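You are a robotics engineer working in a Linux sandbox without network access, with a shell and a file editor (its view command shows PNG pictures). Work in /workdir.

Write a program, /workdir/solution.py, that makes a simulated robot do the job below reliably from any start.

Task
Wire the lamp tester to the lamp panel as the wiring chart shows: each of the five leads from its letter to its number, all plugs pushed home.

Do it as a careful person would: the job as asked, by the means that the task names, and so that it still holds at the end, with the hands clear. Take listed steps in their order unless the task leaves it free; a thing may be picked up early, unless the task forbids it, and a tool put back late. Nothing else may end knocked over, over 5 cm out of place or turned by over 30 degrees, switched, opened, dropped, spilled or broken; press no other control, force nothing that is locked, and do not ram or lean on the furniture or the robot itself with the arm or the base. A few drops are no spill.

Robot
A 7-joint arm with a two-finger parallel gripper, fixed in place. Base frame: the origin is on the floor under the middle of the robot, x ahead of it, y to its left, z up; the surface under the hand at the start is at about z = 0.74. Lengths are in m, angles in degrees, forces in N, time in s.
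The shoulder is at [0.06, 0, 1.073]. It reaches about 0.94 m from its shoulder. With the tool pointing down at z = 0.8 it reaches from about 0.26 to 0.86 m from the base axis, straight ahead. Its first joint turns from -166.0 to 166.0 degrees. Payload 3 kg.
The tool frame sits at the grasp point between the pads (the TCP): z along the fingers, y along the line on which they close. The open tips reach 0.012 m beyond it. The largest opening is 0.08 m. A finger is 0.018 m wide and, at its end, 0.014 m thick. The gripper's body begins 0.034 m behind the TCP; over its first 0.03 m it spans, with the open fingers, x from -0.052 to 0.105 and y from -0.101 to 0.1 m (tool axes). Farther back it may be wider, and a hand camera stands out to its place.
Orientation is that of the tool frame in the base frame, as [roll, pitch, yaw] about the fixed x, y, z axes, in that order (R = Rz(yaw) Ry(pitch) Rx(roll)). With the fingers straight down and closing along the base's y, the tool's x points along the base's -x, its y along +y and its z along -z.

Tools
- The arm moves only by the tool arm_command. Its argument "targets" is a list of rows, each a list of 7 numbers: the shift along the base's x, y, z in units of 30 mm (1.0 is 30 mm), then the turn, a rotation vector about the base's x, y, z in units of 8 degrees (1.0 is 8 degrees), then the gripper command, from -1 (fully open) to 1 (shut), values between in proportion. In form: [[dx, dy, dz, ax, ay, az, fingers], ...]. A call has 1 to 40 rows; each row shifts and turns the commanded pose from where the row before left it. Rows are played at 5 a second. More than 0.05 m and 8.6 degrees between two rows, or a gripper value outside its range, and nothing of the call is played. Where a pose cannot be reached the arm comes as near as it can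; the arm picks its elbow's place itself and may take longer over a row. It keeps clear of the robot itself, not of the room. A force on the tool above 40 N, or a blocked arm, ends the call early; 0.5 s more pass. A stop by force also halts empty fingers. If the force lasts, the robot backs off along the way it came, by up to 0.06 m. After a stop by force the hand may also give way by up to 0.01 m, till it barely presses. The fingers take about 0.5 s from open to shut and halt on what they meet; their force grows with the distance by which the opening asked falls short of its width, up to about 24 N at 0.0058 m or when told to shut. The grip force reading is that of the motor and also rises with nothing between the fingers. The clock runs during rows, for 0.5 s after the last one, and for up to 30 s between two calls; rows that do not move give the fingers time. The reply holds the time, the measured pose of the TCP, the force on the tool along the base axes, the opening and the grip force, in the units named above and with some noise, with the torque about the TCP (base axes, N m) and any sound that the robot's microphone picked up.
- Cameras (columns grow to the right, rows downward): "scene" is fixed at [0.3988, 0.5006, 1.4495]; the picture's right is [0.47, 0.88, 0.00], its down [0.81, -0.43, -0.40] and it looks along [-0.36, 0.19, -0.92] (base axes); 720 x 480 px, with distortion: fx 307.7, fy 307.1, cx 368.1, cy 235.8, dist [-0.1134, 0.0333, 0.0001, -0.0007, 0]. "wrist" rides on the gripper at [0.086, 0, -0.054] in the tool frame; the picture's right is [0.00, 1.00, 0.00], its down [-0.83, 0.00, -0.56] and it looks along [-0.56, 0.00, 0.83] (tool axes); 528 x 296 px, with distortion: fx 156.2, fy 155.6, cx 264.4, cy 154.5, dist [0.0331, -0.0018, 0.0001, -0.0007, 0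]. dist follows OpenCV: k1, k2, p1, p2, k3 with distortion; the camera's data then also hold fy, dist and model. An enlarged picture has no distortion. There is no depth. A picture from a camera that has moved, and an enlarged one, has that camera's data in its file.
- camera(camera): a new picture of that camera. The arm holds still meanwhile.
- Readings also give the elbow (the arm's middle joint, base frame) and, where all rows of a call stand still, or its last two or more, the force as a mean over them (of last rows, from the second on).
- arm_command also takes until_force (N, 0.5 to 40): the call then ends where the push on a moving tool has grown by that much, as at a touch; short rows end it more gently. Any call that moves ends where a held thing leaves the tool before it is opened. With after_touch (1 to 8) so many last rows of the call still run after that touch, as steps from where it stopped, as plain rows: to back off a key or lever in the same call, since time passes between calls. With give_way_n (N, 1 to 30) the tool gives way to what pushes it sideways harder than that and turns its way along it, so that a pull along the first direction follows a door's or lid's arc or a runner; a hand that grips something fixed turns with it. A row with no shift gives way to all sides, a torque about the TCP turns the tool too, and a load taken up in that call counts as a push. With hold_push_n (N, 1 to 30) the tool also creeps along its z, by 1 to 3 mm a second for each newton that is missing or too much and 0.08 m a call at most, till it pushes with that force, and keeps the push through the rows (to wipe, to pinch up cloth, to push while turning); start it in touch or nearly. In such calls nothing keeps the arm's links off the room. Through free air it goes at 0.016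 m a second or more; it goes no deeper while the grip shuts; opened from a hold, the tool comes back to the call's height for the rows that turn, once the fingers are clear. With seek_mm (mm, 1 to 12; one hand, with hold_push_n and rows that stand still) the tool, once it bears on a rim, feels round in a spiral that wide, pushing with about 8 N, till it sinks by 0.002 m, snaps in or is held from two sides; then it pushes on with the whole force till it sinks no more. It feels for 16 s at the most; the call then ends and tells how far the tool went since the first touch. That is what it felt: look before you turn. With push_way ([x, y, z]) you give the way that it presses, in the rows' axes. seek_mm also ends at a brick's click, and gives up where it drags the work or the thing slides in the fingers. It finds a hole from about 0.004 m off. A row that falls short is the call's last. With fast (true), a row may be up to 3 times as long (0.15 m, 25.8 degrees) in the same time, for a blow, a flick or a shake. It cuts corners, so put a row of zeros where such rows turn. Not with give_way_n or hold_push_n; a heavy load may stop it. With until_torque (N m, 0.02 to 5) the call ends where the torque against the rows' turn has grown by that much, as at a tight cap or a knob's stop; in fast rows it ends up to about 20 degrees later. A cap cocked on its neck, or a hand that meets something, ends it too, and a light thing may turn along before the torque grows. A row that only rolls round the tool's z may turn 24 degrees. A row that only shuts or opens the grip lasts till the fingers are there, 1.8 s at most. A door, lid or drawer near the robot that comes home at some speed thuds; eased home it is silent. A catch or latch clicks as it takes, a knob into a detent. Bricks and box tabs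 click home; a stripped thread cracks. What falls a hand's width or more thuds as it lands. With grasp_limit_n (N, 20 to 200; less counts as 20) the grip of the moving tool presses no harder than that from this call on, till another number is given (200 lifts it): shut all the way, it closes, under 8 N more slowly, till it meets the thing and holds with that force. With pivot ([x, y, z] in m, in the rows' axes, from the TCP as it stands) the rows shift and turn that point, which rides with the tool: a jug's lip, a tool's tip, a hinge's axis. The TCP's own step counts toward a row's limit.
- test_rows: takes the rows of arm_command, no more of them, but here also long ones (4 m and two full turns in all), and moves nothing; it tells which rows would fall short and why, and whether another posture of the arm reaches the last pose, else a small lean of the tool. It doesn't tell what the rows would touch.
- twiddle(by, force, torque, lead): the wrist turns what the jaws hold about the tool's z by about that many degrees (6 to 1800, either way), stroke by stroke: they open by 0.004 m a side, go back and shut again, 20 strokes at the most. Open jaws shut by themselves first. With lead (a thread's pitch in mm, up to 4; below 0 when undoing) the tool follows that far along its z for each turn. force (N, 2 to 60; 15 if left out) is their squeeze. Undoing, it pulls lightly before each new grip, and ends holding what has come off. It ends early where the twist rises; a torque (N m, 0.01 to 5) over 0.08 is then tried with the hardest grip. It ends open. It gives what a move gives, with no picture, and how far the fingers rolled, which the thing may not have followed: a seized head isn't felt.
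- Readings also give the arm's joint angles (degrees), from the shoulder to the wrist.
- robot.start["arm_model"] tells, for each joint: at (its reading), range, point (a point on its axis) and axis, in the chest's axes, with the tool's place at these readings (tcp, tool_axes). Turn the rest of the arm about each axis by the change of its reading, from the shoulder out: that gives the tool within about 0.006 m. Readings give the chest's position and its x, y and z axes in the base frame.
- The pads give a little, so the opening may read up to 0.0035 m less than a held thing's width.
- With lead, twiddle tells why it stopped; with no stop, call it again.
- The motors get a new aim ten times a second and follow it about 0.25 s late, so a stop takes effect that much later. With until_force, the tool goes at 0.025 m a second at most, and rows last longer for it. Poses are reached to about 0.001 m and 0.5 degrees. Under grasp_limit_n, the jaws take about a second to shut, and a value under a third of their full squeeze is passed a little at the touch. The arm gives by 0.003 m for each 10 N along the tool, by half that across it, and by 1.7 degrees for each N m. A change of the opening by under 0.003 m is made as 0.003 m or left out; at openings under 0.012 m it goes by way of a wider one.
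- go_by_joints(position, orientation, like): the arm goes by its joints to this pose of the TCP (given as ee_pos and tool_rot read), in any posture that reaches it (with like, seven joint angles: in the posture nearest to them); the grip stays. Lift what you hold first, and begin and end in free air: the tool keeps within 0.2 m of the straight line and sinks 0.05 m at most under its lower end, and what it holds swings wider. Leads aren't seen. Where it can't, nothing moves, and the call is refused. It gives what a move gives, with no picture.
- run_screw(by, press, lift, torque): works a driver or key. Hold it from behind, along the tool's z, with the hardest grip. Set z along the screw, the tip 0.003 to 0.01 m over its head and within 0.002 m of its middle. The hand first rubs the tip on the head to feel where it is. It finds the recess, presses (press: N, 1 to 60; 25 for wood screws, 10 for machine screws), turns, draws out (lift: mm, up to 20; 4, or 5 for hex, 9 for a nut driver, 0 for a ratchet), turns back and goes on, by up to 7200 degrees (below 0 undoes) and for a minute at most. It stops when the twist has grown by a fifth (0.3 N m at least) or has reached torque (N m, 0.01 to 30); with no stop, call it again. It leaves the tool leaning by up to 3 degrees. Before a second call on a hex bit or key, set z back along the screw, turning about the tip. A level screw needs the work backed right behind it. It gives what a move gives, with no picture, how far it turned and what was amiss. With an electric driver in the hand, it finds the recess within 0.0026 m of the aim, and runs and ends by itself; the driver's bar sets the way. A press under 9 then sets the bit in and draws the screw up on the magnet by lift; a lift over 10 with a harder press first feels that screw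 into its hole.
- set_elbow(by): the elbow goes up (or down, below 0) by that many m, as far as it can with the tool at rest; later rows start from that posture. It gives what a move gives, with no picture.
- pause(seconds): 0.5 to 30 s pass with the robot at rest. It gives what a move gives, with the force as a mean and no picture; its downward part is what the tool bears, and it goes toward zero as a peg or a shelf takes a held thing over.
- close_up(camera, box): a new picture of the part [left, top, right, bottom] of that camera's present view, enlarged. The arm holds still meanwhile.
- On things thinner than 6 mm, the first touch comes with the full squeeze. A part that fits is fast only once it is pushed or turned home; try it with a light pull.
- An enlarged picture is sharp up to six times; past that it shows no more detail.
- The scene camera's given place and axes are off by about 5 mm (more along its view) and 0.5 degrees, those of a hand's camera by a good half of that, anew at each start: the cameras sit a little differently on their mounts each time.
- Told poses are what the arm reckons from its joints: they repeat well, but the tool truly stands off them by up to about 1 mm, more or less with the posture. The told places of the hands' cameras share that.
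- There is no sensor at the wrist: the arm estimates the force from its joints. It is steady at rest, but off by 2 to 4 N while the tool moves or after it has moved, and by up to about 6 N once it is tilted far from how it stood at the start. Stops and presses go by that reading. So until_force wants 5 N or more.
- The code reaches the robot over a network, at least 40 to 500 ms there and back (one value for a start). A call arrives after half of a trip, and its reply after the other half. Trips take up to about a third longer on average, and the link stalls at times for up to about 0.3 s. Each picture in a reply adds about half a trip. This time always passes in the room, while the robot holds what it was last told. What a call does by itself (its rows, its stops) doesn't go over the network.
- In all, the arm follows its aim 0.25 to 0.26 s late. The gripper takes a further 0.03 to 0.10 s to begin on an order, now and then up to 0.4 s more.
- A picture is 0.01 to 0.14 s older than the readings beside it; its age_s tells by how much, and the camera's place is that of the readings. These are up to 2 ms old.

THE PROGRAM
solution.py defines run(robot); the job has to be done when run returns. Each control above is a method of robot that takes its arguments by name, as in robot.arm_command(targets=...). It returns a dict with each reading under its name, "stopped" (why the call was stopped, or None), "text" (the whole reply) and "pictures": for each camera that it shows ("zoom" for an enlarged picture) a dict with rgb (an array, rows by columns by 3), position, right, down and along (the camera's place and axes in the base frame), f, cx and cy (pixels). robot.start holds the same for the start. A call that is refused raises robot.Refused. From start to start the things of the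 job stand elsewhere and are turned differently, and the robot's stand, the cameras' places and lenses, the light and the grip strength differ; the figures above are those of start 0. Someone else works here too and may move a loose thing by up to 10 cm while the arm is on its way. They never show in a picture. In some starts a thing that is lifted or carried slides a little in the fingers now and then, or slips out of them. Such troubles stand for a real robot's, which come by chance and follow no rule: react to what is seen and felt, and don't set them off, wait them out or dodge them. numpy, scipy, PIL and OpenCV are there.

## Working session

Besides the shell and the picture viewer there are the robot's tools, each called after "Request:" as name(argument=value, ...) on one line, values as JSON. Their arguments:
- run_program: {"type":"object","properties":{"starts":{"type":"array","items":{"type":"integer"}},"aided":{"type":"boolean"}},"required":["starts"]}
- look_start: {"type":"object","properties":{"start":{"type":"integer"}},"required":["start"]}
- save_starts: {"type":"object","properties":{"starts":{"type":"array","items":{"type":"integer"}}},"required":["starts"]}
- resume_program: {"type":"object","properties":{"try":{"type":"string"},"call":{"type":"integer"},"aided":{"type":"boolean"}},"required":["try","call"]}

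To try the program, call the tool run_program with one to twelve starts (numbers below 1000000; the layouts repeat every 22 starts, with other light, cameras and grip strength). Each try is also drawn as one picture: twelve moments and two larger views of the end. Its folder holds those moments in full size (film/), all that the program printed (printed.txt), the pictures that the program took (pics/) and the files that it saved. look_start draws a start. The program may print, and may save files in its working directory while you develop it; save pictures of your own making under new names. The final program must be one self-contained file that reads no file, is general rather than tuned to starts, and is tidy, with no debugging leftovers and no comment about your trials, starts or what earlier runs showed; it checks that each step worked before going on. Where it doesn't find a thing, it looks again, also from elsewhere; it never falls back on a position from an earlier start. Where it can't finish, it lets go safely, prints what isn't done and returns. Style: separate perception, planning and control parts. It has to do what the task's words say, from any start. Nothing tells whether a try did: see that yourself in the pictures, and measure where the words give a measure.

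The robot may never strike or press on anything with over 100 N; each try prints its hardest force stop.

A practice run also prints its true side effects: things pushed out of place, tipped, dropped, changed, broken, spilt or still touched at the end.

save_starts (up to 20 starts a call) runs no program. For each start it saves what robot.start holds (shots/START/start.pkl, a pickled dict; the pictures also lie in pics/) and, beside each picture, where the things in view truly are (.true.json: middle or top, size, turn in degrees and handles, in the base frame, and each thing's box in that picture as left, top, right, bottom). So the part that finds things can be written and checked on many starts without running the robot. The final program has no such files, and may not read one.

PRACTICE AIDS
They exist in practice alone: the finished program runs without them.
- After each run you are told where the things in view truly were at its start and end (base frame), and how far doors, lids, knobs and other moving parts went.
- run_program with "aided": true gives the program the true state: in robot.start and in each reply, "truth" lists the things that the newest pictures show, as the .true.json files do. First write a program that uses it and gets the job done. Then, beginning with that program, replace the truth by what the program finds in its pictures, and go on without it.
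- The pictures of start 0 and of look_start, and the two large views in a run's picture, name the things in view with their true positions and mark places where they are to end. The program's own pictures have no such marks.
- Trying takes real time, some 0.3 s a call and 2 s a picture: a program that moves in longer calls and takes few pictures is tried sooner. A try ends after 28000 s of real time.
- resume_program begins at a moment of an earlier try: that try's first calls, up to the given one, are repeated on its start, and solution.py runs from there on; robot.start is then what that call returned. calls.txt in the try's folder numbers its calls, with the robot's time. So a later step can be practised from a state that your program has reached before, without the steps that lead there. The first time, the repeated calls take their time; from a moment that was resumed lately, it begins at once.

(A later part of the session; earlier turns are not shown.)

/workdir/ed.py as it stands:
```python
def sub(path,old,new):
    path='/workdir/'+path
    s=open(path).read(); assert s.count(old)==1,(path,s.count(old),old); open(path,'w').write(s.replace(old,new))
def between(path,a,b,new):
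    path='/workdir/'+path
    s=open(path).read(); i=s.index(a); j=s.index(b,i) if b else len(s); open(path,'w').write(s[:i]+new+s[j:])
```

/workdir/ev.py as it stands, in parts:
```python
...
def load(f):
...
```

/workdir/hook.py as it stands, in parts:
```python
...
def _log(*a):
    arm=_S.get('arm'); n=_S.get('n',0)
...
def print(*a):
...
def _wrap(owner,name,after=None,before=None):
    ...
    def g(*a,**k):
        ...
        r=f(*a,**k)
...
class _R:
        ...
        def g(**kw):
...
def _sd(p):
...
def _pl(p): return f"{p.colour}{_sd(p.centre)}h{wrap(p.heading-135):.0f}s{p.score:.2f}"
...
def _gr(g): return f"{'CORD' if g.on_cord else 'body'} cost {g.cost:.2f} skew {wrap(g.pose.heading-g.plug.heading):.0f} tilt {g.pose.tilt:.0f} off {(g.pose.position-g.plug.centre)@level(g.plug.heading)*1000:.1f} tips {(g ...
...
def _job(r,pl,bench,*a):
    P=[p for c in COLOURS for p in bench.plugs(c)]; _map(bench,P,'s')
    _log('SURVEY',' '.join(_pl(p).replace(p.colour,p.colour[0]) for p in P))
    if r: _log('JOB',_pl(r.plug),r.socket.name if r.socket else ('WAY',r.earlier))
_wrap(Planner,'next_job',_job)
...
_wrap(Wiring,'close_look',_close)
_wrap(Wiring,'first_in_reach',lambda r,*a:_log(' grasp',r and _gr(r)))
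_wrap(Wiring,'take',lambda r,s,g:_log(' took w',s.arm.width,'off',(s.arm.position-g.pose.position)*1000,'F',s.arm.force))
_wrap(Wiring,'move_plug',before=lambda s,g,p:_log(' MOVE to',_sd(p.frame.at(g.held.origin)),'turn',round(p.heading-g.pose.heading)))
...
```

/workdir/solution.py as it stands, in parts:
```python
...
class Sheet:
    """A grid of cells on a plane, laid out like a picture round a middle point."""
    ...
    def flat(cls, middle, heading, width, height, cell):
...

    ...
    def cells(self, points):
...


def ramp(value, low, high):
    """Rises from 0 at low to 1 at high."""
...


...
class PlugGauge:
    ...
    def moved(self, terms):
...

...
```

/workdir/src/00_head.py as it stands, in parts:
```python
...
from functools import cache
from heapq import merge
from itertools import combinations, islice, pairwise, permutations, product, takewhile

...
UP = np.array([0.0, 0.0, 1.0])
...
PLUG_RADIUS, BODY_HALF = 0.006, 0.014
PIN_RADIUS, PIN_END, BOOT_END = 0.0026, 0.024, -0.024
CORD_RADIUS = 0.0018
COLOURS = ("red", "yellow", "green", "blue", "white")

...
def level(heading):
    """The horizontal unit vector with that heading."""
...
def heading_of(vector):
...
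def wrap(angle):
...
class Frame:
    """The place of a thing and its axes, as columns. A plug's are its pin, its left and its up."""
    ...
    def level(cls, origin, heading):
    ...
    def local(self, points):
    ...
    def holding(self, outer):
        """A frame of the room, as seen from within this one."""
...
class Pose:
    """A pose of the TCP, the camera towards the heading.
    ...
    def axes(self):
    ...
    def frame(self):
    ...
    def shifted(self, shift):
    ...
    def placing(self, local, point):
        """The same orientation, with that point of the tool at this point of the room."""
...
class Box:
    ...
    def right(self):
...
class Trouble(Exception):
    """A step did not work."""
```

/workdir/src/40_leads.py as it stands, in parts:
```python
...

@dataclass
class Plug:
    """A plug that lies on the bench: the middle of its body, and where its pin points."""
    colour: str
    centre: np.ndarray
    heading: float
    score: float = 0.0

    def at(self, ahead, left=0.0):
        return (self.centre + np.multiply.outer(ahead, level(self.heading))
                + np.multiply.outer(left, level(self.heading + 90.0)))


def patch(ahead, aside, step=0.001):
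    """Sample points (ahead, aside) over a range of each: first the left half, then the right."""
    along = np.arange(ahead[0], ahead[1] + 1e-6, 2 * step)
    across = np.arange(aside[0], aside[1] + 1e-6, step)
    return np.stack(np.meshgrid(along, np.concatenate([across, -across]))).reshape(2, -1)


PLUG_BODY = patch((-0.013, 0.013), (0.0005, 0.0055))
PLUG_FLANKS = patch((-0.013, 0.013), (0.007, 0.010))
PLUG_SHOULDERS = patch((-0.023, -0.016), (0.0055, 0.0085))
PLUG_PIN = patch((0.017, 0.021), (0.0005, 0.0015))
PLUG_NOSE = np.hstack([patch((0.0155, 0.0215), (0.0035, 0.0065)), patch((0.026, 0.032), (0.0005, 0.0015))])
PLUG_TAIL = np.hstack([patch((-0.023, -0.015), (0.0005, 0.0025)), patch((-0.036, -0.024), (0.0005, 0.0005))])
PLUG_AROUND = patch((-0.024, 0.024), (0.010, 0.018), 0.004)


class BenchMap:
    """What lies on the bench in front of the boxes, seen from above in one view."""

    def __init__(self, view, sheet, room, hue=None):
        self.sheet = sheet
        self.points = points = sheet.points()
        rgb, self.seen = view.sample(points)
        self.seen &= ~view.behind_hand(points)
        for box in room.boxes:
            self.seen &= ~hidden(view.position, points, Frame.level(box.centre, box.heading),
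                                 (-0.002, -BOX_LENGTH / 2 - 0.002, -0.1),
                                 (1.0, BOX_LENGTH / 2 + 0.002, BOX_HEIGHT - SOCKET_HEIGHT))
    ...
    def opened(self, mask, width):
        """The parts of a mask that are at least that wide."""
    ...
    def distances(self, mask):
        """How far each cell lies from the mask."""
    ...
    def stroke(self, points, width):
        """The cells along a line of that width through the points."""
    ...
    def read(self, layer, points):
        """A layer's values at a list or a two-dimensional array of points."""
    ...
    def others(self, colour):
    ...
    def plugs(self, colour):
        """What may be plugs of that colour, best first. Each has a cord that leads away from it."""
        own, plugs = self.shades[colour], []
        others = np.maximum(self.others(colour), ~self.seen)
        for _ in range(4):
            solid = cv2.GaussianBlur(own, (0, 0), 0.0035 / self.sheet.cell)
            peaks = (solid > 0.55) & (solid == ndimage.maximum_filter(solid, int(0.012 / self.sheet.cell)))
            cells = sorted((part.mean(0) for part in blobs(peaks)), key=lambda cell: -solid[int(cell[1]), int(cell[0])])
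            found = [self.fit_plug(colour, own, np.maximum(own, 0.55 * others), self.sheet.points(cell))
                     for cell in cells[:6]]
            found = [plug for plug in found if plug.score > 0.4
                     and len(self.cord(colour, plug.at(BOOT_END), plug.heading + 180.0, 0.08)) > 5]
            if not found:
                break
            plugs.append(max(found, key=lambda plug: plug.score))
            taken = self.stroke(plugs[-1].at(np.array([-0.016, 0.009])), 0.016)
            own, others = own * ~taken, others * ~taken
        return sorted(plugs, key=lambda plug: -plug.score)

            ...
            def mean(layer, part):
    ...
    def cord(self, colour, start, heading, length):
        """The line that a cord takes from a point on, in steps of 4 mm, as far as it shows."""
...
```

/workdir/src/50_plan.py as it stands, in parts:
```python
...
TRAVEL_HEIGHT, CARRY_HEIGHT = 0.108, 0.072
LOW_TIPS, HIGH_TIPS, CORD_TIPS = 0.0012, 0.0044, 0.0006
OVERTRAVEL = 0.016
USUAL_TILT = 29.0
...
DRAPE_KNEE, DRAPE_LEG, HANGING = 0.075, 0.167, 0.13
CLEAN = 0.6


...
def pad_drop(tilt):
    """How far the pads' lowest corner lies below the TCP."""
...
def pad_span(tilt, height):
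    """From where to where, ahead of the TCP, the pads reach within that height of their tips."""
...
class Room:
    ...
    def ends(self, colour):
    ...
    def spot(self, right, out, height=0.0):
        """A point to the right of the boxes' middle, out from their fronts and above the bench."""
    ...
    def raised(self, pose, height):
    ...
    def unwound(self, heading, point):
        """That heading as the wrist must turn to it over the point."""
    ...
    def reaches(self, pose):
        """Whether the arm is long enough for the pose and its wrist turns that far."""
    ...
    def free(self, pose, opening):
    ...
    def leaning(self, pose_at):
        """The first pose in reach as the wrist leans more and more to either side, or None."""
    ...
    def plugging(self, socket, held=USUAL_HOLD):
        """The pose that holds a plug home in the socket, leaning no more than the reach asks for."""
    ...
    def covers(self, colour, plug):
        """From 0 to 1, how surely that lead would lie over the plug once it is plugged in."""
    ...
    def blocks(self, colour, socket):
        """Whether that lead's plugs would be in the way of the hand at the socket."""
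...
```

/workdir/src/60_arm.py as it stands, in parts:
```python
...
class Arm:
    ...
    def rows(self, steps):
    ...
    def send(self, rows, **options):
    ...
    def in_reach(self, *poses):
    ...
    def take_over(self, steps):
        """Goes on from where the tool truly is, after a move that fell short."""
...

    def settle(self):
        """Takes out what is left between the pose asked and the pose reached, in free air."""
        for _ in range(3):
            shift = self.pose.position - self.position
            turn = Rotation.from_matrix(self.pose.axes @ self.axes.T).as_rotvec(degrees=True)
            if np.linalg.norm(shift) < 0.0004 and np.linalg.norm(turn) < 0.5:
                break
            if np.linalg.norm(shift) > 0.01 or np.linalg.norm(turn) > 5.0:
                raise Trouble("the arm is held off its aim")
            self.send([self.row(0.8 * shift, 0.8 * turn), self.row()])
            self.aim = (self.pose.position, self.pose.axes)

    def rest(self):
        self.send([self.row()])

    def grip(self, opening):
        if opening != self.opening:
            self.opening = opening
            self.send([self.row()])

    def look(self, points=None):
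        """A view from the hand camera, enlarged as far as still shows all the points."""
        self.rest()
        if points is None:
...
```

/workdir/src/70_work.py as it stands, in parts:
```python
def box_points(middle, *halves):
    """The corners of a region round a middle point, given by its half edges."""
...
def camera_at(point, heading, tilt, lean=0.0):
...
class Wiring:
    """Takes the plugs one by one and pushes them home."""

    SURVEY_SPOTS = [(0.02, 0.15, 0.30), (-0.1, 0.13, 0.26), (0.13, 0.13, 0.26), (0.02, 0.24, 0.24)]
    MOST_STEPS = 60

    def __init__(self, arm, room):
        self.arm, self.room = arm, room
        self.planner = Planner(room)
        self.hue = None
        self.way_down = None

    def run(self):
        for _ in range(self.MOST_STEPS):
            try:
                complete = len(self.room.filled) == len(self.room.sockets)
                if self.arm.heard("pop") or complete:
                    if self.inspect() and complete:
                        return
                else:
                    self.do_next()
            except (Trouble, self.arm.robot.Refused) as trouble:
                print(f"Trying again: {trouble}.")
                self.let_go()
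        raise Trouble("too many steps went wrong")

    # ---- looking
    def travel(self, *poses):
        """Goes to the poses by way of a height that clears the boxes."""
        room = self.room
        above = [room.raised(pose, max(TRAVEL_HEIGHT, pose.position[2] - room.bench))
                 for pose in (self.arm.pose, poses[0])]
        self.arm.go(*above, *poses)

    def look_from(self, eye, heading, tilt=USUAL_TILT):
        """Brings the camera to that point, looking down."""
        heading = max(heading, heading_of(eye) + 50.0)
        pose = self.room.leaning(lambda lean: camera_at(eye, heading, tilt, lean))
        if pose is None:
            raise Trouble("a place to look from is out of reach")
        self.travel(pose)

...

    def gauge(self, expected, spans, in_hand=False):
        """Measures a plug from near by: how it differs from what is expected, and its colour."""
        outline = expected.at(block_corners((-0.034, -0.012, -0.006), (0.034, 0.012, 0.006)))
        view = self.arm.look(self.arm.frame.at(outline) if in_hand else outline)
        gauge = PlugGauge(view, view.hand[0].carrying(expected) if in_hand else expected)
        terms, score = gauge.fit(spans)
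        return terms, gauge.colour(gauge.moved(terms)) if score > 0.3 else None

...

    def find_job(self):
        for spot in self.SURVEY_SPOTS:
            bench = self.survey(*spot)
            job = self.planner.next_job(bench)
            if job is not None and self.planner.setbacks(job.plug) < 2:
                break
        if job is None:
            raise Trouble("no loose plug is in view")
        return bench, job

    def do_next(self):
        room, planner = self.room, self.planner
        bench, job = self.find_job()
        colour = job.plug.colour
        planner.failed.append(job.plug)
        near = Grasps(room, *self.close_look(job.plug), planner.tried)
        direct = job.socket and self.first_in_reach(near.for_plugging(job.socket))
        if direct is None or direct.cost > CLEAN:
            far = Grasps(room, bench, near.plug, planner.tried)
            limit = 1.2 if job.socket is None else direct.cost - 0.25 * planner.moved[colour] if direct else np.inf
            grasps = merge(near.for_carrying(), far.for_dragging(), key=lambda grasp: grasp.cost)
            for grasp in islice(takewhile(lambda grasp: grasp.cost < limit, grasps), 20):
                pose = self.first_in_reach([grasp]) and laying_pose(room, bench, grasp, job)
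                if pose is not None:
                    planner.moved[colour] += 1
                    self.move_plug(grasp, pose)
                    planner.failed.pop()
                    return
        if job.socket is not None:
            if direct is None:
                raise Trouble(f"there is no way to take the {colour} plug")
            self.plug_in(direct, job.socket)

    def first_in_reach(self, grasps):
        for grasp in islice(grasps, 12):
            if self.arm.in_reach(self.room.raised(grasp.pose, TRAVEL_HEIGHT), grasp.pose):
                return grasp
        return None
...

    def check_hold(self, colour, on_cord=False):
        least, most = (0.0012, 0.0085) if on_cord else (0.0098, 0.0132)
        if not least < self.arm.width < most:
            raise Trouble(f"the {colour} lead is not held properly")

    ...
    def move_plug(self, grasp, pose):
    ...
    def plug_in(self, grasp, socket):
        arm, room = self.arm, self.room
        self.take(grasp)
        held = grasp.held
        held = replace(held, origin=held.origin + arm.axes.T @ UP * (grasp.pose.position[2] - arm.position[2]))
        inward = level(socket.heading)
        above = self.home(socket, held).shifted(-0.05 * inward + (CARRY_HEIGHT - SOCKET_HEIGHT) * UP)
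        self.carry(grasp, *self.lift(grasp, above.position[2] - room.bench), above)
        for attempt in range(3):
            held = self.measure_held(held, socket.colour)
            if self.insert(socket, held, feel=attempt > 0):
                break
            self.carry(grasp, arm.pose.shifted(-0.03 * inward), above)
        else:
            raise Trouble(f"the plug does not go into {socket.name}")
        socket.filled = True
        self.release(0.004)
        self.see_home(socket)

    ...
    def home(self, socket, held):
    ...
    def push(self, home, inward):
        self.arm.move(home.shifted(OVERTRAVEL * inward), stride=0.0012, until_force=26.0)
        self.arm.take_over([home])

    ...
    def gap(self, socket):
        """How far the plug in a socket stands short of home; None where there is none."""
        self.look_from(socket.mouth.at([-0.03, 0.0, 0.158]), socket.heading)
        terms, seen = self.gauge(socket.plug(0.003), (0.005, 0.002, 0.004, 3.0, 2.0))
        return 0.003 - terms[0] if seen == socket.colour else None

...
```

View /workdir/v/b.png

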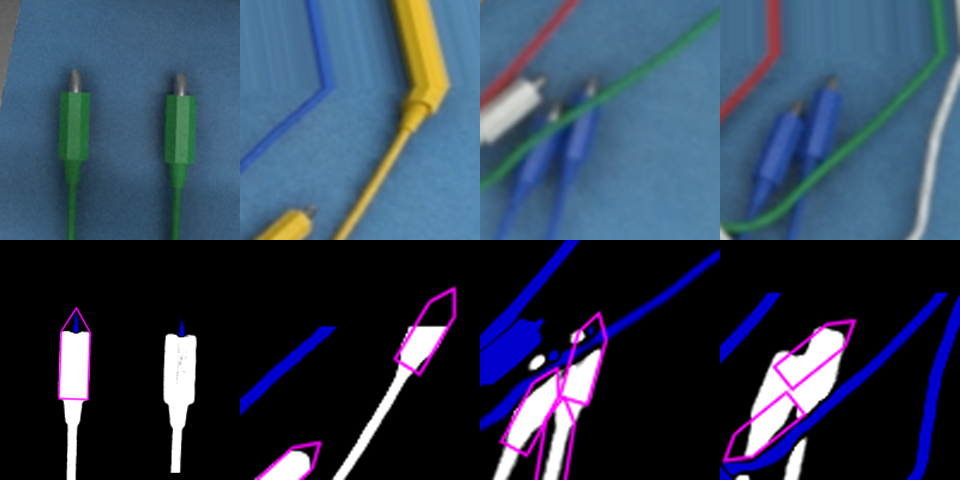

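View /workdir/v/a.png

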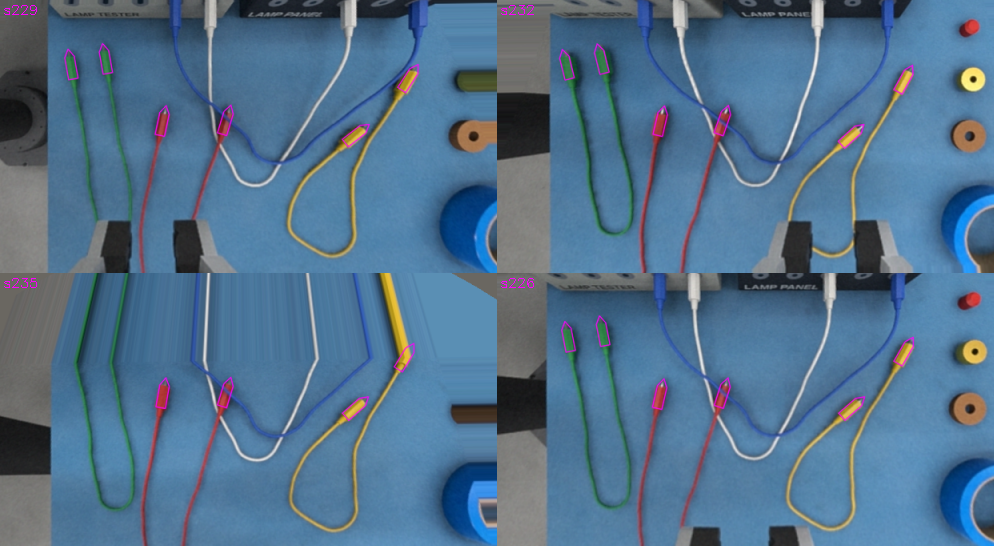

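```bash
cd /workdir; python - <<'E'
from ed import *
sub('src/40_leads.py','''            found = [plug for plug in found if plug.score > 0.4
                     and len(self.cord(colour, plug.at(BOOT_END), plug.heading + 180.0, 0.08)) > 5]''','''            found = [plug for plug in found if plug.score > 0.8 or plug.score > 0.4
                     and len(self.cord(colour, plug.at(BOOT_END), plug.heading + 180.0, 0.08)) > 5]''')
sub('src/40_leads.py','best first. Each has a cord that leads away from it."""','best first. An unclear one has to show its cord."""')
sub('src/00_head.py','CORD_RADIUS = 0.0018\n','LEAD_LENGTH = 0.478\n')
sub('src/00_head.py','from heapq import merge\n','')
sub('src/00_head.py',', product, takewhile',', product')
between('src/50_plan.py','@dataclass\nclass Grasp:',None,'''@dataclass
class Grasp:
    """A way to take hold of a lead at or near one of its plugs.

    The open fingers come down at entry and slide from there to pose, which pushes crossing
    cords off the plug. lying is where the plug is taken to be once the pads have lined it up,
    or once its cord is drawn straight. It is drawn back by draw before it is lifted.
    """
    plug: Plug
    entry: Pose
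    pose: Pose
    opening: float
    lying: Frame
    draw: float
    cost: float
    on_cord: bool

    @property
    def held(self):
        """The plug in the tool frame."""
        return self.pose.frame.holding(self.lying)


class Grasps:
    """The ways to take one plug, rated by what lies round it and by what has been tried there."""

    def __init__(self, room, bench, plug, tried):
        self.room, self.bench, self.plug, self.tried = room, bench, plug, tried
        self.cord = bench.cord(plug.colour, plug.at(BOOT_END), plug.heading + 180.0, 0.18)
        own = (bench.stroke(plug.at(np.array([-0.010, 0.020])), 0.018) | bench.stroke(self.cord, 0.008)
               | bench.stroke(np.vstack([plug.at(-0.010), self.cord[:2]]), 0.012))
        pin = bench.stroke(plug.at(np.array([0.017, 0.023])), 0.008)
        leads = np.maximum(bench.shades[plug.colour] * ~own, bench.others(plug.colour) * ~pin)
        bulky = bench.opened((leads > 0.5) | (bench.foreign & ~own), 0.009)
        hanging = np.zeros_like(leads)
        for socket in room.filled:
            near = np.linalg.norm(bench.points - socket.mouth.origin, axis=-1) < HANGING
            hanging = np.maximum(hanging, bench.shades[socket.colour] * near * leads)
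        self.layers = np.dstack([leads, hanging, bulky]).astype(np.float32)
        aheads = np.arange(0.0, 0.0341, 0.002)
        across = np.array([bench.read(leads, plug.at(aheads, left)) for left in (-0.005, 0.0, 0.005)])
        self.foremost_crossing = aheads[across.mean(0) > 0.25].max(initial=-1.0)

    def clutter(self, point, heading, tilt, opening, tips, slide):
        """What would get under the fingers, which costs up to 1, or between them, which costs 3."""
        outer = opening / 2 + 0.016
        ahead, aside = np.meshgrid(np.arange(-0.024 - slide, 0.0181, 0.001), np.arange(-outer, outer, 0.001))
        points = Frame.level(point, heading).at(np.dstack([ahead, aside, 0.0 * ahead]))
        leads, hanging, bulky = cv2.split(cv2.remap(
            self.layers, self.bench.sheet.cells(points).astype(np.float32), None, cv2.INTER_LINEAR))

        def within(height, swept=0.0):
            back, front = pad_span(tilt, height)
            return (ahead > back - swept - 0.0015) & (ahead < front + 0.0015)
        reach = 0.003 if slide else 0.014
        areas, weights = np.transpose([
            (leads[within(0.003)].sum() / 20.0, 1.0 if tips < 0.004 else 0.15),
            (leads[within(0.003, slide)].sum() / 60.0, 0.1 * (slide > 0.0)),
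            (leads[within(0.014) & (np.abs(aside) < 0.005)].sum() / 20.0, 3.0),
            (hanging[within(0.024)].sum() / 25.0, 0.5),
            (hanging[within(0.024) & (np.abs(aside) < opening / 2 + 0.003)].sum() / 20.0, 3.0),
            (bulky[within(0.014, slide)].sum() / 20.0, 3.0)])
        return float((np.minimum(areas, 1.0) + 0.05 * areas) @ weights)

    def pose(self, point, heading, tilt, tips):
        position = np.array([*point[:2], self.room.bench + tips + pad_drop(tilt)])
        return Pose(position, self.room.unwound(heading, point), tilt)

    def repetition(self, pose):
        """What it costs that grasps like this one have been tried before."""
        return sum(0.5 * np.exp(-(np.linalg.norm(old.position - pose.position) / 0.006) ** 2
                                - ((old.heading - pose.heading) / 25.0) ** 2) for old in self.tried)

    def on_body(self, offset, skew, tilt, tips, cost, slide=0.0):
        plug, slant = self.plug, (skew + 90.0) % 180.0 - 90.0
        angle = np.radians(abs(slant))
        opening = 2 * (PLUG_RADIUS / np.cos(angle) + 0.014 * np.tan(angle) + 0.004)
        pose = self.pose(plug.at(offset), plug.heading + skew, tilt, tips)
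        entry = pose.shifted(slide * level(plug.heading))
        lying = Frame.level(plug.at(offset) - offset * level(plug.heading + slant), plug.heading + slant)
        cost += (self.clutter(plug.at(offset + slide), pose.heading, tilt, opening, tips, slide)
                 + self.repetition(entry) + 0.4 * angle + 0.2 * (tips > LOW_TIPS) + 2.0 * ramp(-plug.score, -0.75, -0.55))
        draw = 0.036 if self.foremost_crossing > offset + slide else 0.008
        return Grasp(plug, entry, pose, opening, lying, draw, cost, on_cord=False)

    def on_cord(self, index, flip, tilt):
        point, heading = self.cord[index], heading_of(self.cord[index - 2] - self.cord[index + 2])
        pose = self.pose(point, heading + flip, tilt, CORD_TIPS)
        lying = Frame.level(point + (0.004 * index - BOOT_END) * level(heading), heading)
        cost = (self.clutter(point, pose.heading, tilt, 0.014, CORD_TIPS, 0.0) + self.repetition(pose)
                + 0.4 + 0.008 * index + 0.002 * tilt)
        return Grasp(self.plug, pose, pose, 0.014, lying, 0.008, cost, on_cord=True)

    def in_room(self, grasps):
        for grasp in sorted(grasps, key=lambda grasp: grasp.cost):
            if self.room.free(grasp.pose, grasp.opening) and self.room.free(grasp.entry, grasp.opening):
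                yield grasp

    def for_plugging(self, socket):
        """Grasps from which the plug can go straight into the socket, best first."""
        ways = [(offset, 0.0) for offset in (-0.0035, -0.006, -0.0085, -0.011)]
        ways += [(-0.006, slide) for slide in (0.01, 0.017, 0.024, 0.031)]
        grasps = [self.on_body(offset, skew, tilt, tips, slide=slide, cost=12.0 * abs(offset + 0.006)
                               + 0.006 * abs(tilt - USUAL_TILT) + 0.1 * (slide > 0.0) + 6.0 * slide)
                  for offset, slide in ways for skew in range(-36, 37, 12)
                  for tilt in (22.0, USUAL_TILT, 38.0) for tips in (LOW_TIPS, HIGH_TIPS)]
        for grasp in self.in_room(grasps):
            end = self.room.plugging(socket, grasp.held)
            if end is not None and abs(end.heading - grasp.pose.heading) < 130.0:
                yield grasp

    def for_carrying(self):
        """Grasps by which the plug can be laid elsewhere, best first."""
        return self.in_room(self.on_body(offset, skew + flip, tilt, tips, 0.5 + 10.0 * abs(offset + 0.003)
                                         + 0.002 * tilt + 0.0005 * flip)
                            for offset in (-0.011, -0.006, 0.0, 0.006, 0.011) for skew in (-20, 0, 20)
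                            for flip in (0, 180) for tilt in (0.0, 25.0) for tips in (LOW_TIPS, HIGH_TIPS))

    def for_dragging(self):
        """Grasps on the cord, by which the plug can be drawn out from under other leads, best first."""
        sockets = [socket for socket in self.room.ends(self.plug.colour) if socket.filled]
        lying = [index for index in range(3, len(self.cord) - 2, 2)
                 if all(np.linalg.norm(self.cord[index] - socket.mouth.origin) > HANGING for socket in sockets)]
        return self.in_room(self.on_cord(index, flip, tilt) for index in lying for flip in (0, 180) for tilt in (0.0, 25.0))


@dataclass
class Job:
    """A plug, the socket that it is to go into, and where the lead's other plug is, if that is known."""
    plug: Plug
    socket: Socket
    other_end: Frame | None


class Spots:
    """The places where a plug may be left, so that it can be plugged in from there."""

    def __init__(self, room, bench, job):
        self.room, self.bench, self.job = room, bench, job
        barred = bench.opened(bench.foreign | ~bench.top, 0.002)
        taken = barred | bench.opened((bench.others(job.plug.colour) > 0.5) | ~bench.seen, 0.002)
        if job.other_end is not None:
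            taken |= bench.stroke(job.other_end.at([[-0.05, 0.0, 0.0], [PIN_END, 0.0, 0.0]]), 0.012)
        plugged = np.zeros_like(taken)
        for colour in {socket.colour for socket in room.filled} - {job.plug.colour}:
            plugged |= bench.opened(bench.shades[colour] > 0.5, 0.002)
        self.space, self.hand_space = bench.distances(taken), bench.distances(barred)
        self.plugged = bench.distances(plugged) < 0.002
        self.centres = np.array([room.spot(right, out, PLUG_RADIUS) for right in np.arange(-0.21, 0.26, 0.01)
                                 for out in np.arange(0.06, 0.24, 0.01)])

    def costs(self, grasp, centres, headings):
        """A good spot is clear and near, and the hand neither crosses nor tightens a plugged cord on the way."""
        room, bench, plug, start = self.room, self.bench, grasp.plug, grasp.pose.position
        pointing = np.column_stack([np.cos(np.radians(headings)), np.sin(np.radians(headings)), 0.0 * headings])
        length = -grasp.lying.local(start)[0]
        hands = centres - length * pointing
        gaps = np.min([bench.read(self.space, centres + ahead * pointing) for ahead in (-0.016, -0.005, 0.008)], 0)
        ways = start + (hands - start)[:, None] * np.linspace(0.0, 1.1, 70)[:, None]
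        costs = (40.0 * np.maximum(0.028 - gaps, 0.0) + 2.0 * np.linalg.norm(centres - plug.centre, axis=1)
                 + 0.001 * np.abs(wrap(headings - plug.heading)) + 0.003 * np.abs(wrap(headings - room.heading))
                 + 1.2 * bench.read(self.plugged, ways).max(1) + 100.0 * (bench.read(self.hand_space, hands) < 0.02))
        if self.job.other_end is not None:
            other = self.job.other_end.origin
            slack = LEAD_LENGTH - length - np.linalg.norm(hands - other, axis=1)
            swapped = (room.right(centres) - room.right(other)) * (room.right(plug.centre) - room.right(other)) < 0.0
            costs += 2.0 * np.maximum(0.2 - slack, 0.0) + 100.0 * np.maximum(0.1 - slack, 0.0) + 0.3 * swapped
        return costs

    def best(self, grasp):
        """The whole cost of moving the plug by this grasp and the pose that leaves it there; or None."""
        room, plug, centres = self.room, grasp.plug, self.centres
        if grasp.on_cord:
            pulled = np.degrees(np.arctan2(*(plug.centre - centres)[:, 1::-1].T))
            usable = ((np.abs(wrap(pulled - heading_of(plug.centre - grasp.pose.position))) < 60.0)
                      & (np.linalg.norm(plug.centre - centres, axis=1) > 0.03))
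            centres, headings = centres[usable], pulled[usable]
        else:
            centres, headings = np.repeat(centres, 3, 0), room.heading + np.tile([-20.0, 0.0, 20.0], len(centres))
        costs = self.costs(grasp, centres, headings) if len(centres) else np.zeros(0)
        height = grasp.pose.position[2] - room.bench + (0.006 if grasp.on_cord else 0.001)
        for n in np.argsort(costs)[:200]:
            turn = wrap(headings[n] - heading_of(grasp.lying.axes[:, 0]))
            pose = replace(grasp.pose, heading=grasp.pose.heading + turn).placing(grasp.held.origin, centres[n])
            pose = room.raised(pose, height)
            again = Pose(centres[n] + 0.01 * UP, room.unwound(headings[n], centres[n]), USUAL_TILT)
            if costs[n] < 5.0 and room.free(pose, grasp.opening) and room.free(again, 0.02):
                return grasp.cost + costs[n], pose
        return None


class Planner:
    """Chooses what to do next, and remembers what has not worked."""

    def __init__(self, room):
        self.room = room
        self.tried, self.attempts, self.moved = [], [], Counter()
        self.blocking = {(first, later) for first, later in permutations(COLOURS, 2)
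                         if any(room.blocks(first, socket) for socket in room.ends(later))}

    def setbacks(self, plug):
        """How often a plug of that colour has been tried in that place."""
        return sum(old.colour == plug.colour and np.linalg.norm(old.centre - plug.centre) < 0.015
                   for old in self.attempts)

    def loose_plugs(self, bench):
        """For each lead that is not done, those of its plugs that are seen on the bench."""
        loose = {}
        for colour in COLOURS:
            count = sum(not socket.filled for socket in self.room.ends(colour))
            if count:
                plugs = sorted(bench.plugs(colour), key=lambda plug: 0.1 * self.setbacks(plug) - plug.score)
                loose[colour] = plugs[:count]
        return loose

    def next_end(self, bench, plugs):
        """The cost and the job of plugging in one more end of a lead, if possible without crossing it."""
        room, options = self.room, []
        for plug in plugs:
            grasps = Grasps(room, bench, plug, self.tried)
            other_end = next((Frame.level(other.centre, other.heading) for other in plugs if other is not plug), None)
            for socket in room.ends(plug.colour):
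                if socket.filled:
                    continue
                direct, partner = next(grasps.for_plugging(socket), None), room.partner(socket)
                cost = 0.5 * min(direct.cost if direct else np.inf, 1.5) + 0.4 * self.setbacks(plug)
                if partner.filled:
                    cost, other_end = cost - 3.0, partner.plug()
                elif other_end is None:
                    cost += 1.0
                else:
                    start, end, other, other_socket = room.right(np.array(
                        [plug.centre, socket.mouth.origin, other_end.origin, partner.mouth.origin]))
                    crossings = np.count_nonzero(np.diff(np.sign([start - other, end - other, end - other_socket])))
                    cost += 0.9 * crossings + 0.5 * abs(end - start)
                options.append((cost, Job(plug, socket, other_end)))
        return min(options, key=lambda option: option[0])

    def next_job(self, bench):
        """Takes the leads in the order in which their cords come to lie over the fewest loose plugs."""
        loose = self.loose_plugs(bench)
        starts = {colour: self.next_end(bench, plugs) for colour, plugs in loose.items() if plugs}
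        cover = {(colour, later): [self.room.covers(colour, plug) for plug in loose[later]]
                 for colour, later in permutations(starts, 2)}

        def cost(order):
            covered = sum(np.max([cover[colour, later] for colour in order[:n]], axis=0).sum()
                          for n, later in enumerate(order) if n)
            return starts[order[0]][0] + covered + 5.0 * len(self.blocking & set(combinations(order, 2)))
        return starts[min(permutations(starts), key=cost)[0]][1] if starts else None

    def ways(self, job, bench, near, plug):
        """Grasps for the job, best first, each with the pose to leave the plug in, or None to plug it in.

        bench is the view of the whole bench; near is the close one, which showed the plug.
        """
        room = self.room
        grasps = Grasps(room, near, plug, self.tried)
        ways = [(grasp.cost, grasp, None) for grasp in islice(grasps.for_plugging(job.socket), 12)]
        spots, drags = Spots(room, bench, job), Grasps(room, bench, plug, self.tried).for_dragging()
        for grasp in [*islice(grasps.for_carrying(), 12), *islice(drags, 40)]:
            move = spots.best(grasp)
            if move is not None:
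                ways.append((move[0] + 0.2 * self.moved[plug.colour], grasp, move[1]))
        limit = 2.0 + 0.5 * self.setbacks(plug)
        return [(grasp, pose) for _, grasp, pose in sorted(ways, key=lambda way: way[0]) if grasp.cost < limit]


''')
sub('src/50_plan.py',"        reach = 0.003 if slide else 0.014\n","")
sub('src/50_plan.py',"CLEAN = 0.6\n","")
between('src/60_arm.py','    def settle(self):','    def rest(self):','''    def settle(self):
        """Takes out what is left between the pose asked and the pose reached, in free air."""
        for _ in range(4):
            shift = np.linalg.norm(self.pose.position - self.position)
            turn = np.degrees(Rotation.from_matrix(self.pose.axes @ self.axes.T).magnitude())
            if shift < 0.0004 and turn < 0.5:
                return
            if shift > 0.04 or turn > 30.0:
                break
            self.aim = (self.position, self.axes)
            count = int(max(shift / 0.02, turn / 6.0)) + 1
            row = np.array(self.rows([self.pose])[0])
            row[:6] *= 0.85 / count
            self.send([row.tolist()] * count + [self.row()])
            self.aim = (self.pose.position, self.pose.axes)
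        if np.linalg.norm(self.pose.position - self.position) > 0.002:
            raise Trouble("the arm is held off its aim")

    def ease(self):
        """Takes the aim back to where the tool is, so that it no longer presses."""
        self.move(replace(self.pose, position=self.position))

''')
sub('src/70_work.py','''        self.arm.move(home.shifted(OVERTRAVEL * inward), stride=0.0012, until_force=26.0)
        self.arm.take_over([home])''','''        if self.arm.move(home.shifted(OVERTRAVEL * inward), stride=0.0012, until_force=26.0):
            self.arm.ease()''')
between('src/70_work.py','    def look_from(self','    def gauge(self','''    def look_down(self, point, height, heading, tilt=USUAL_TILT):
        """Brings the camera that high over the point, or as nearly over it as the arm reaches."""
        upright = camera_at(point + height * UP, max(heading, heading_of(point) + 55.0), tilt)
        target = upright.frame.local(point)
        pose = self.room.leaning(lambda lean: replace(upright, lean=lean).placing(target, point))
        if pose is None:
            raise Trouble("a place to look from is out of reach")
        self.travel(pose)

    def survey(self, right, out, height, tilt):
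        """The whole bench in front of the boxes, seen from over that spot."""
        room = self.room
        self.arm.grip(0.02)
        self.look_down(room.spot(right, out), height, room.heading, tilt)
        middle = room.spot(0.02, 0.15, PLUG_RADIUS + 0.001)
        view = self.arm.look(box_points(middle, 0.29 * level(room.heading + 90.0), 0.16 * level(room.heading)))
        bench = BenchMap(view, Sheet.flat(middle, room.heading, 0.62, 0.34, 0.001), room)
        self.hue = bench.hue
        return bench

    def close_look(self, plug):
        """The bench round a plug, seen from right above it, and that plug as it lies now."""
        room = self.room
        heading = room.heading + np.clip(wrap(plug.heading - room.heading), -20.0, 45.0)
        self.look_down(plug.centre, 0.191, heading)
        middle = plug.at(-0.01)
        view = self.arm.look(box_points(middle, 0.07 * level(heading), 0.1 * level(heading + 90.0)))
        bench = BenchMap(view, Sheet.flat(middle, heading, 0.22, 0.18, 0.0005), room, self.hue)

        def distance(other):
            return np.linalg.norm(other.centre - plug.centre)
        near = [other for other in bench.plugs(plug.colour) if distance(other) < 0.02]
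        if not near:
            raise Trouble(f"the {plug.colour} plug is not where it was seen")
        return bench, max(near, key=lambda other: other.score - 15.0 * distance(other))

''')
sub('src/70_work.py','SURVEY_SPOTS = [(0.02, 0.15, 0.30), (-0.1, 0.13, 0.26), (0.13, 0.13, 0.26), (0.02, 0.24, 0.24)]','SURVEY_SPOTS = [(0.02, 0.15, 0.30, 20.0), (-0.1, 0.13, 0.28, 20.0), (0.13, 0.13, 0.28, 20.0),\n                    (0.02, 0.24, 0.24, 45.0)]')
sub('src/70_work.py','self.look_from(socket.mouth.at([-0.03, 0.0, 0.158]), socket.heading)','self.look_down(socket.mouth.at([-0.03, 0.0, 0.0]), 0.158, socket.heading)')
between('src/70_work.py','    def find_job(self):','    def check_hold(self','''    def find_job(self):
        """The view of the bench and the next job. Where there is none, or none has worked, it looks from elsewhere."""
        spots = self.SURVEY_SPOTS
        for n in range(len(spots)):
            bench = self.survey(*spots[(self.failures // 2 + n) % len(spots)])
            job = self.planner.next_job(bench)
            if job is not None:
                return bench, job
        raise Trouble("no loose plug is in view")

    def do_next(self):
        """Plugs in one plug, or moves it to where that can be done."""
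        bench, job = self.find_job()
        self.planner.attempts.append(job.plug)
        for grasp, pose in self.planner.ways(job, bench, *self.close_look(job.plug))[:20]:
            if self.arm.in_reach(self.room.raised(grasp.entry, TRAVEL_HEIGHT), grasp.entry, grasp.pose):
                self.take(grasp)
                return self.plug_in(grasp, job.socket) if pose is None else self.move_plug(grasp, pose)
        raise Trouble(f"there is no way to take the {job.plug.colour} plug")

    def take(self, grasp):
        """Comes down on the lead and closes the fingers on it."""
        arm = self.arm
        self.planner.tried.append(grasp.entry)
        arm.grip(grasp.opening)
        self.travel(grasp.entry.shifted(0.02 * UP))
        arm.settle()
        arm.move(grasp.entry, stride=0.004, until_force=8.0)
        if arm.position[2] > grasp.entry.position[2] + 0.002:
            raise Trouble(f"the fingers met something above the {grasp.plug.colour} plug")
        slide = grasp.pose.position - grasp.entry.position
        if slide.any() and not arm.move(arm.pose.shifted(slide), stride=0.004, until_force=8.0):
            raise Trouble(f"the fingers met something beside the {grasp.plug.colour} plug")
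        arm.grip(0.0)
        self.check_hold(grasp.plug.colour, grasp.on_cord)

''')
sub('src/70_work.py','''        room = self.room
        self.take(grasp)
''','''        room = self.room
        self.planner.moved[grasp.plug.colour] += 1
''')
sub('src/70_work.py','''        arm, room = self.arm, self.room
        self.take(grasp)
''','''        arm, room = self.arm, self.room
''')
sub('src/70_work.py','''                else:
                    self.do_next()
            except (Trouble, self.arm.robot.Refused) as trouble:
''','''                else:
                    self.do_next()
                self.failures = 0
            except (Trouble, self.arm.robot.Refused) as trouble:
                self.failures += 1
''')
sub('src/70_work.py','''        self.way_down = None

    def run(self):
        for _ in range(self.MOST_STEPS):
''','''        self.way_down = None
        self.failures = 0

    def run(self):
        for _ in range(self.MOST_STEPS):
            if self.failures == self.MOST_FAILURES:
                break
''')
sub('src/70_work.py','    MOST_STEPS = 60\n','    MOST_STEPS, MOST_FAILURES = 70, 10\n')
sub('hook.py',"_wrap(Wiring,'first_in_reach',lambda r,*a:_log(' grasp',r and _gr(r)))\n","")
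sub('hook.py',"""_wrap(Wiring,'take',lambda r,s,g:_log(' took w',s.arm.width,'off',(s.arm.position-g.pose.position)*1000,'F',s.arm.force))""","""_wrap(Wiring,'take',lambda r,s,g:_log(' took w',s.arm.width,'off',(s.arm.position-g.pose.position)*1000,'F',s.arm.force),lambda s,g:_log(' grasp',_gr(g),'slide %.0f'%(np.linalg.norm(g.entry.position-g.pose.position)*1000),'draw',g.draw))""")
sub('hook.py',"r.socket.name if r.socket else ('WAY',r.earlier)","r.socket.name")
E
sh mk.sh; cat > t15.py <<'E'
"""Replays the planner's choices on recorded survey + close pairs."""
from ev import *
import solution as S
f=sys.argv[1]; want=[int(x) for x in sys.argv[2:]]
M=list(load('runs/'+f))
for (n,room,mk,_,cell),(n2,_,mk2,_,cell2) in zip(M,M[1:]):
    if cell==.001 and cell2<.001 and (not want or n in want):
        t=time.time(); b=mk(); P=Planner(room); j=P.next_job(b); t1=time.time()-t; near=mk2(); S._S['room']=room
        L=P.loose_plugs(b); q=min((p for l in L.values() for p in l),key=lambda p:np.linalg.norm(p.centre-near.sheet.middle))
        j2=P.next_end(b,[q]+[p for p in L[q.colour] if p is not q])[1]; j2=replace(j2,plug=q)
        pl=min(near.plugs(q.colour),key=lambda p:np.linalg.norm(p.centre-q.centre))
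        t=time.time(); W=P.ways(j2,b,near,pl); g,ps=W[0] if W else (None,None)
        print(n,'job',S._pl(j.plug),'|',S._pl(pl),g and S._gr(g),g and 'slide %.0f draw %.0f'%(np.linalg.norm(g.entry.position-g.pose.position)*1000,g.draw*1000),ps and S._sd(ps.frame.at(g.held.origin)),f'{t1:.1f}+{time.time()-t:.1f}s')
E
python t15.py 014_start0 28 269 288 331 373 441; python t15.py 014_start7 208 228 253 279 343 421; python t15.py 014_start16 201 353 378 419 464 505;  python t15.py 011_start0 131 223 267 294
```

```text
28 job green(-58,60)h-7s0.88 | green(-58,60)h-8s1.00 body cost 0.00 skew 0 tilt 29 off -6.0 tips 1.2 slide 0 draw 8 None 3.8+0.6s
269 job blue(217,64)h-6s0.71 | blue(217,66)h-6s0.91 body cost 0.35 skew 0 tilt 29 off -6.0 tips 1.2 slide 24 draw 8 None 1.9+1.2s
288 job blue(234,119)h-21s0.67 | blue(234,120)h-20s0.84 CORD cost 0.46 skew -15 tilt 0 off -51.5 tips 0.6 slide 0 draw 8 (233,170) 1.9+1.2s
331 job white(42,128)h-8s0.87 | white(42,128)h-8s0.90 body cost 0.61 skew 12 tilt 22 off -11.0 tips 4.4 slide 0 draw 36 None 1.2+0.8s
373 job yellow(7,107)h45s0.90 | yellow(14,110)h45s0.96 CORD cost 0.60 skew 150 tilt 0 off -96.7 tips 0.6 slide 0 draw 8 (13,140) 1.6+0.9s
441 job white(-38,157)h-15s0.83 | white(-38,157)h-14s0.92 body cost 0.49 skew 0 tilt 29 off -6.0 tips 1.2 slide 31 draw 8 None 0.7+0.9s
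208 job green(-91,76)h53s0.88 | green(-91,78)h53s1.00 body cost 0.41 skew -24 tilt 29 off -6.0 tips 1.2 slide 24 draw 8 None 2.6+2.2s
228 job green(26,179)h89s0.89 | green(28,179)h89s0.99 body cost 0.40 skew 0 tilt 29 off -6.0 tips 1.2 slide 31 draw 8 None 2.2+1.0s
253 job white(-25,150)h5s0.87 | white(-24,151)h4s1.00 body cost 0.34 skew 0 tilt 29 off -11.0 tips 4.4 slide 0 draw 36 None 1.9+0.7s
279 job white(143,132)h-47s0.96 | white(143,133)h-46s0.99 CORD cost 0.68 skew -48 tilt 0 off -156.6 tips 0.6 slide 0 draw 8 (113,140) 2.0+1.2s
343 job white(65,169)h-29s0.72 | white(67,169)h-31s0.85 CORD cost 0.50 skew 163 tilt 0 off -75.4 tips 0.6 slide 0 draw 8 (73,230) 2.4+1.0s
421 job blue(152,147)h-21s0.73 | blue(153,148)h-22s0.96 CORD cost 0.51 skew -175 tilt 0 off -75.9 tips 0.6 slide 0 draw 8 (123,230) 1.6+0.9s
201 job yellow(-56,124)h16s0.86 | yellow(-56,125)h14s1.00 None None None 4.4+0.7s
353 job red(117,147)h17s0.79 | red(116,148)h17s0.90 body cost 0.52 skew 12 tilt 29 off -8.5 tips 4.4 slide 0 draw 36 None 1.7+1.2s
378 job white(61,188)h-27s0.86 | white(61,188)h-27s0.94 body cost 0.27 skew 0 tilt 29 off -6.0 tips 1.2 slide 10 draw 36 None 1.3+0.8s
419 job yellow(10,92)h19s0.92 | yellow(11,94)h19s0.89 CORD cost 0.61 skew -175 tilt 0 off -96.9 tips 0.6 slide 0 draw 8 (63,190) 1.7+0.9s
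464 job white(57,207)h-7s0.84 | white(57,206)h-7s0.93 CORD cost 1.67 skew -0 tilt 25 off -52.0 tips 0.6 slide 0 draw 8 (83,230) 1.4+0.7s
505 job white(105,182)h-142s0.90 | white(105,182)h-145s0.98 body cost 0.78 skew -180 tilt 25 off 11.0 tips 1.2 slide 0 draw 8 (113,210) 2.4+2.3s
131 job white(-17,109)h30s0.90 | white(-17,108)h28s0.96 body cost 0.74 skew 24 tilt 22 off -11.0 tips 4.4 slide 0 draw 8 None 3.0+1.2s
223 job white(90,66)h4s0.85 | white(90,68)h5s0.91 body cost 0.83 skew -20 tilt 25 off 11.0 tips 1.2 slide 0 draw 8 (143,70) 1.5+1.8s
267 job yellow(284,95)h25s0.78 | yellow(284,96)h26s0.90 body cost 0.47 skew 12 tilt 22 off -11.0 tips 1.2 slide 0 draw 36 None 1.3+0.8s
294 job yellow(301,85)h-44s0.94 | yellow(301,87)h-43s0.99 body cost 0.36 skew 12 tilt 22 off -11.0 tips 1.2 slide 0 draw 8 None 1.0+2.4s
```

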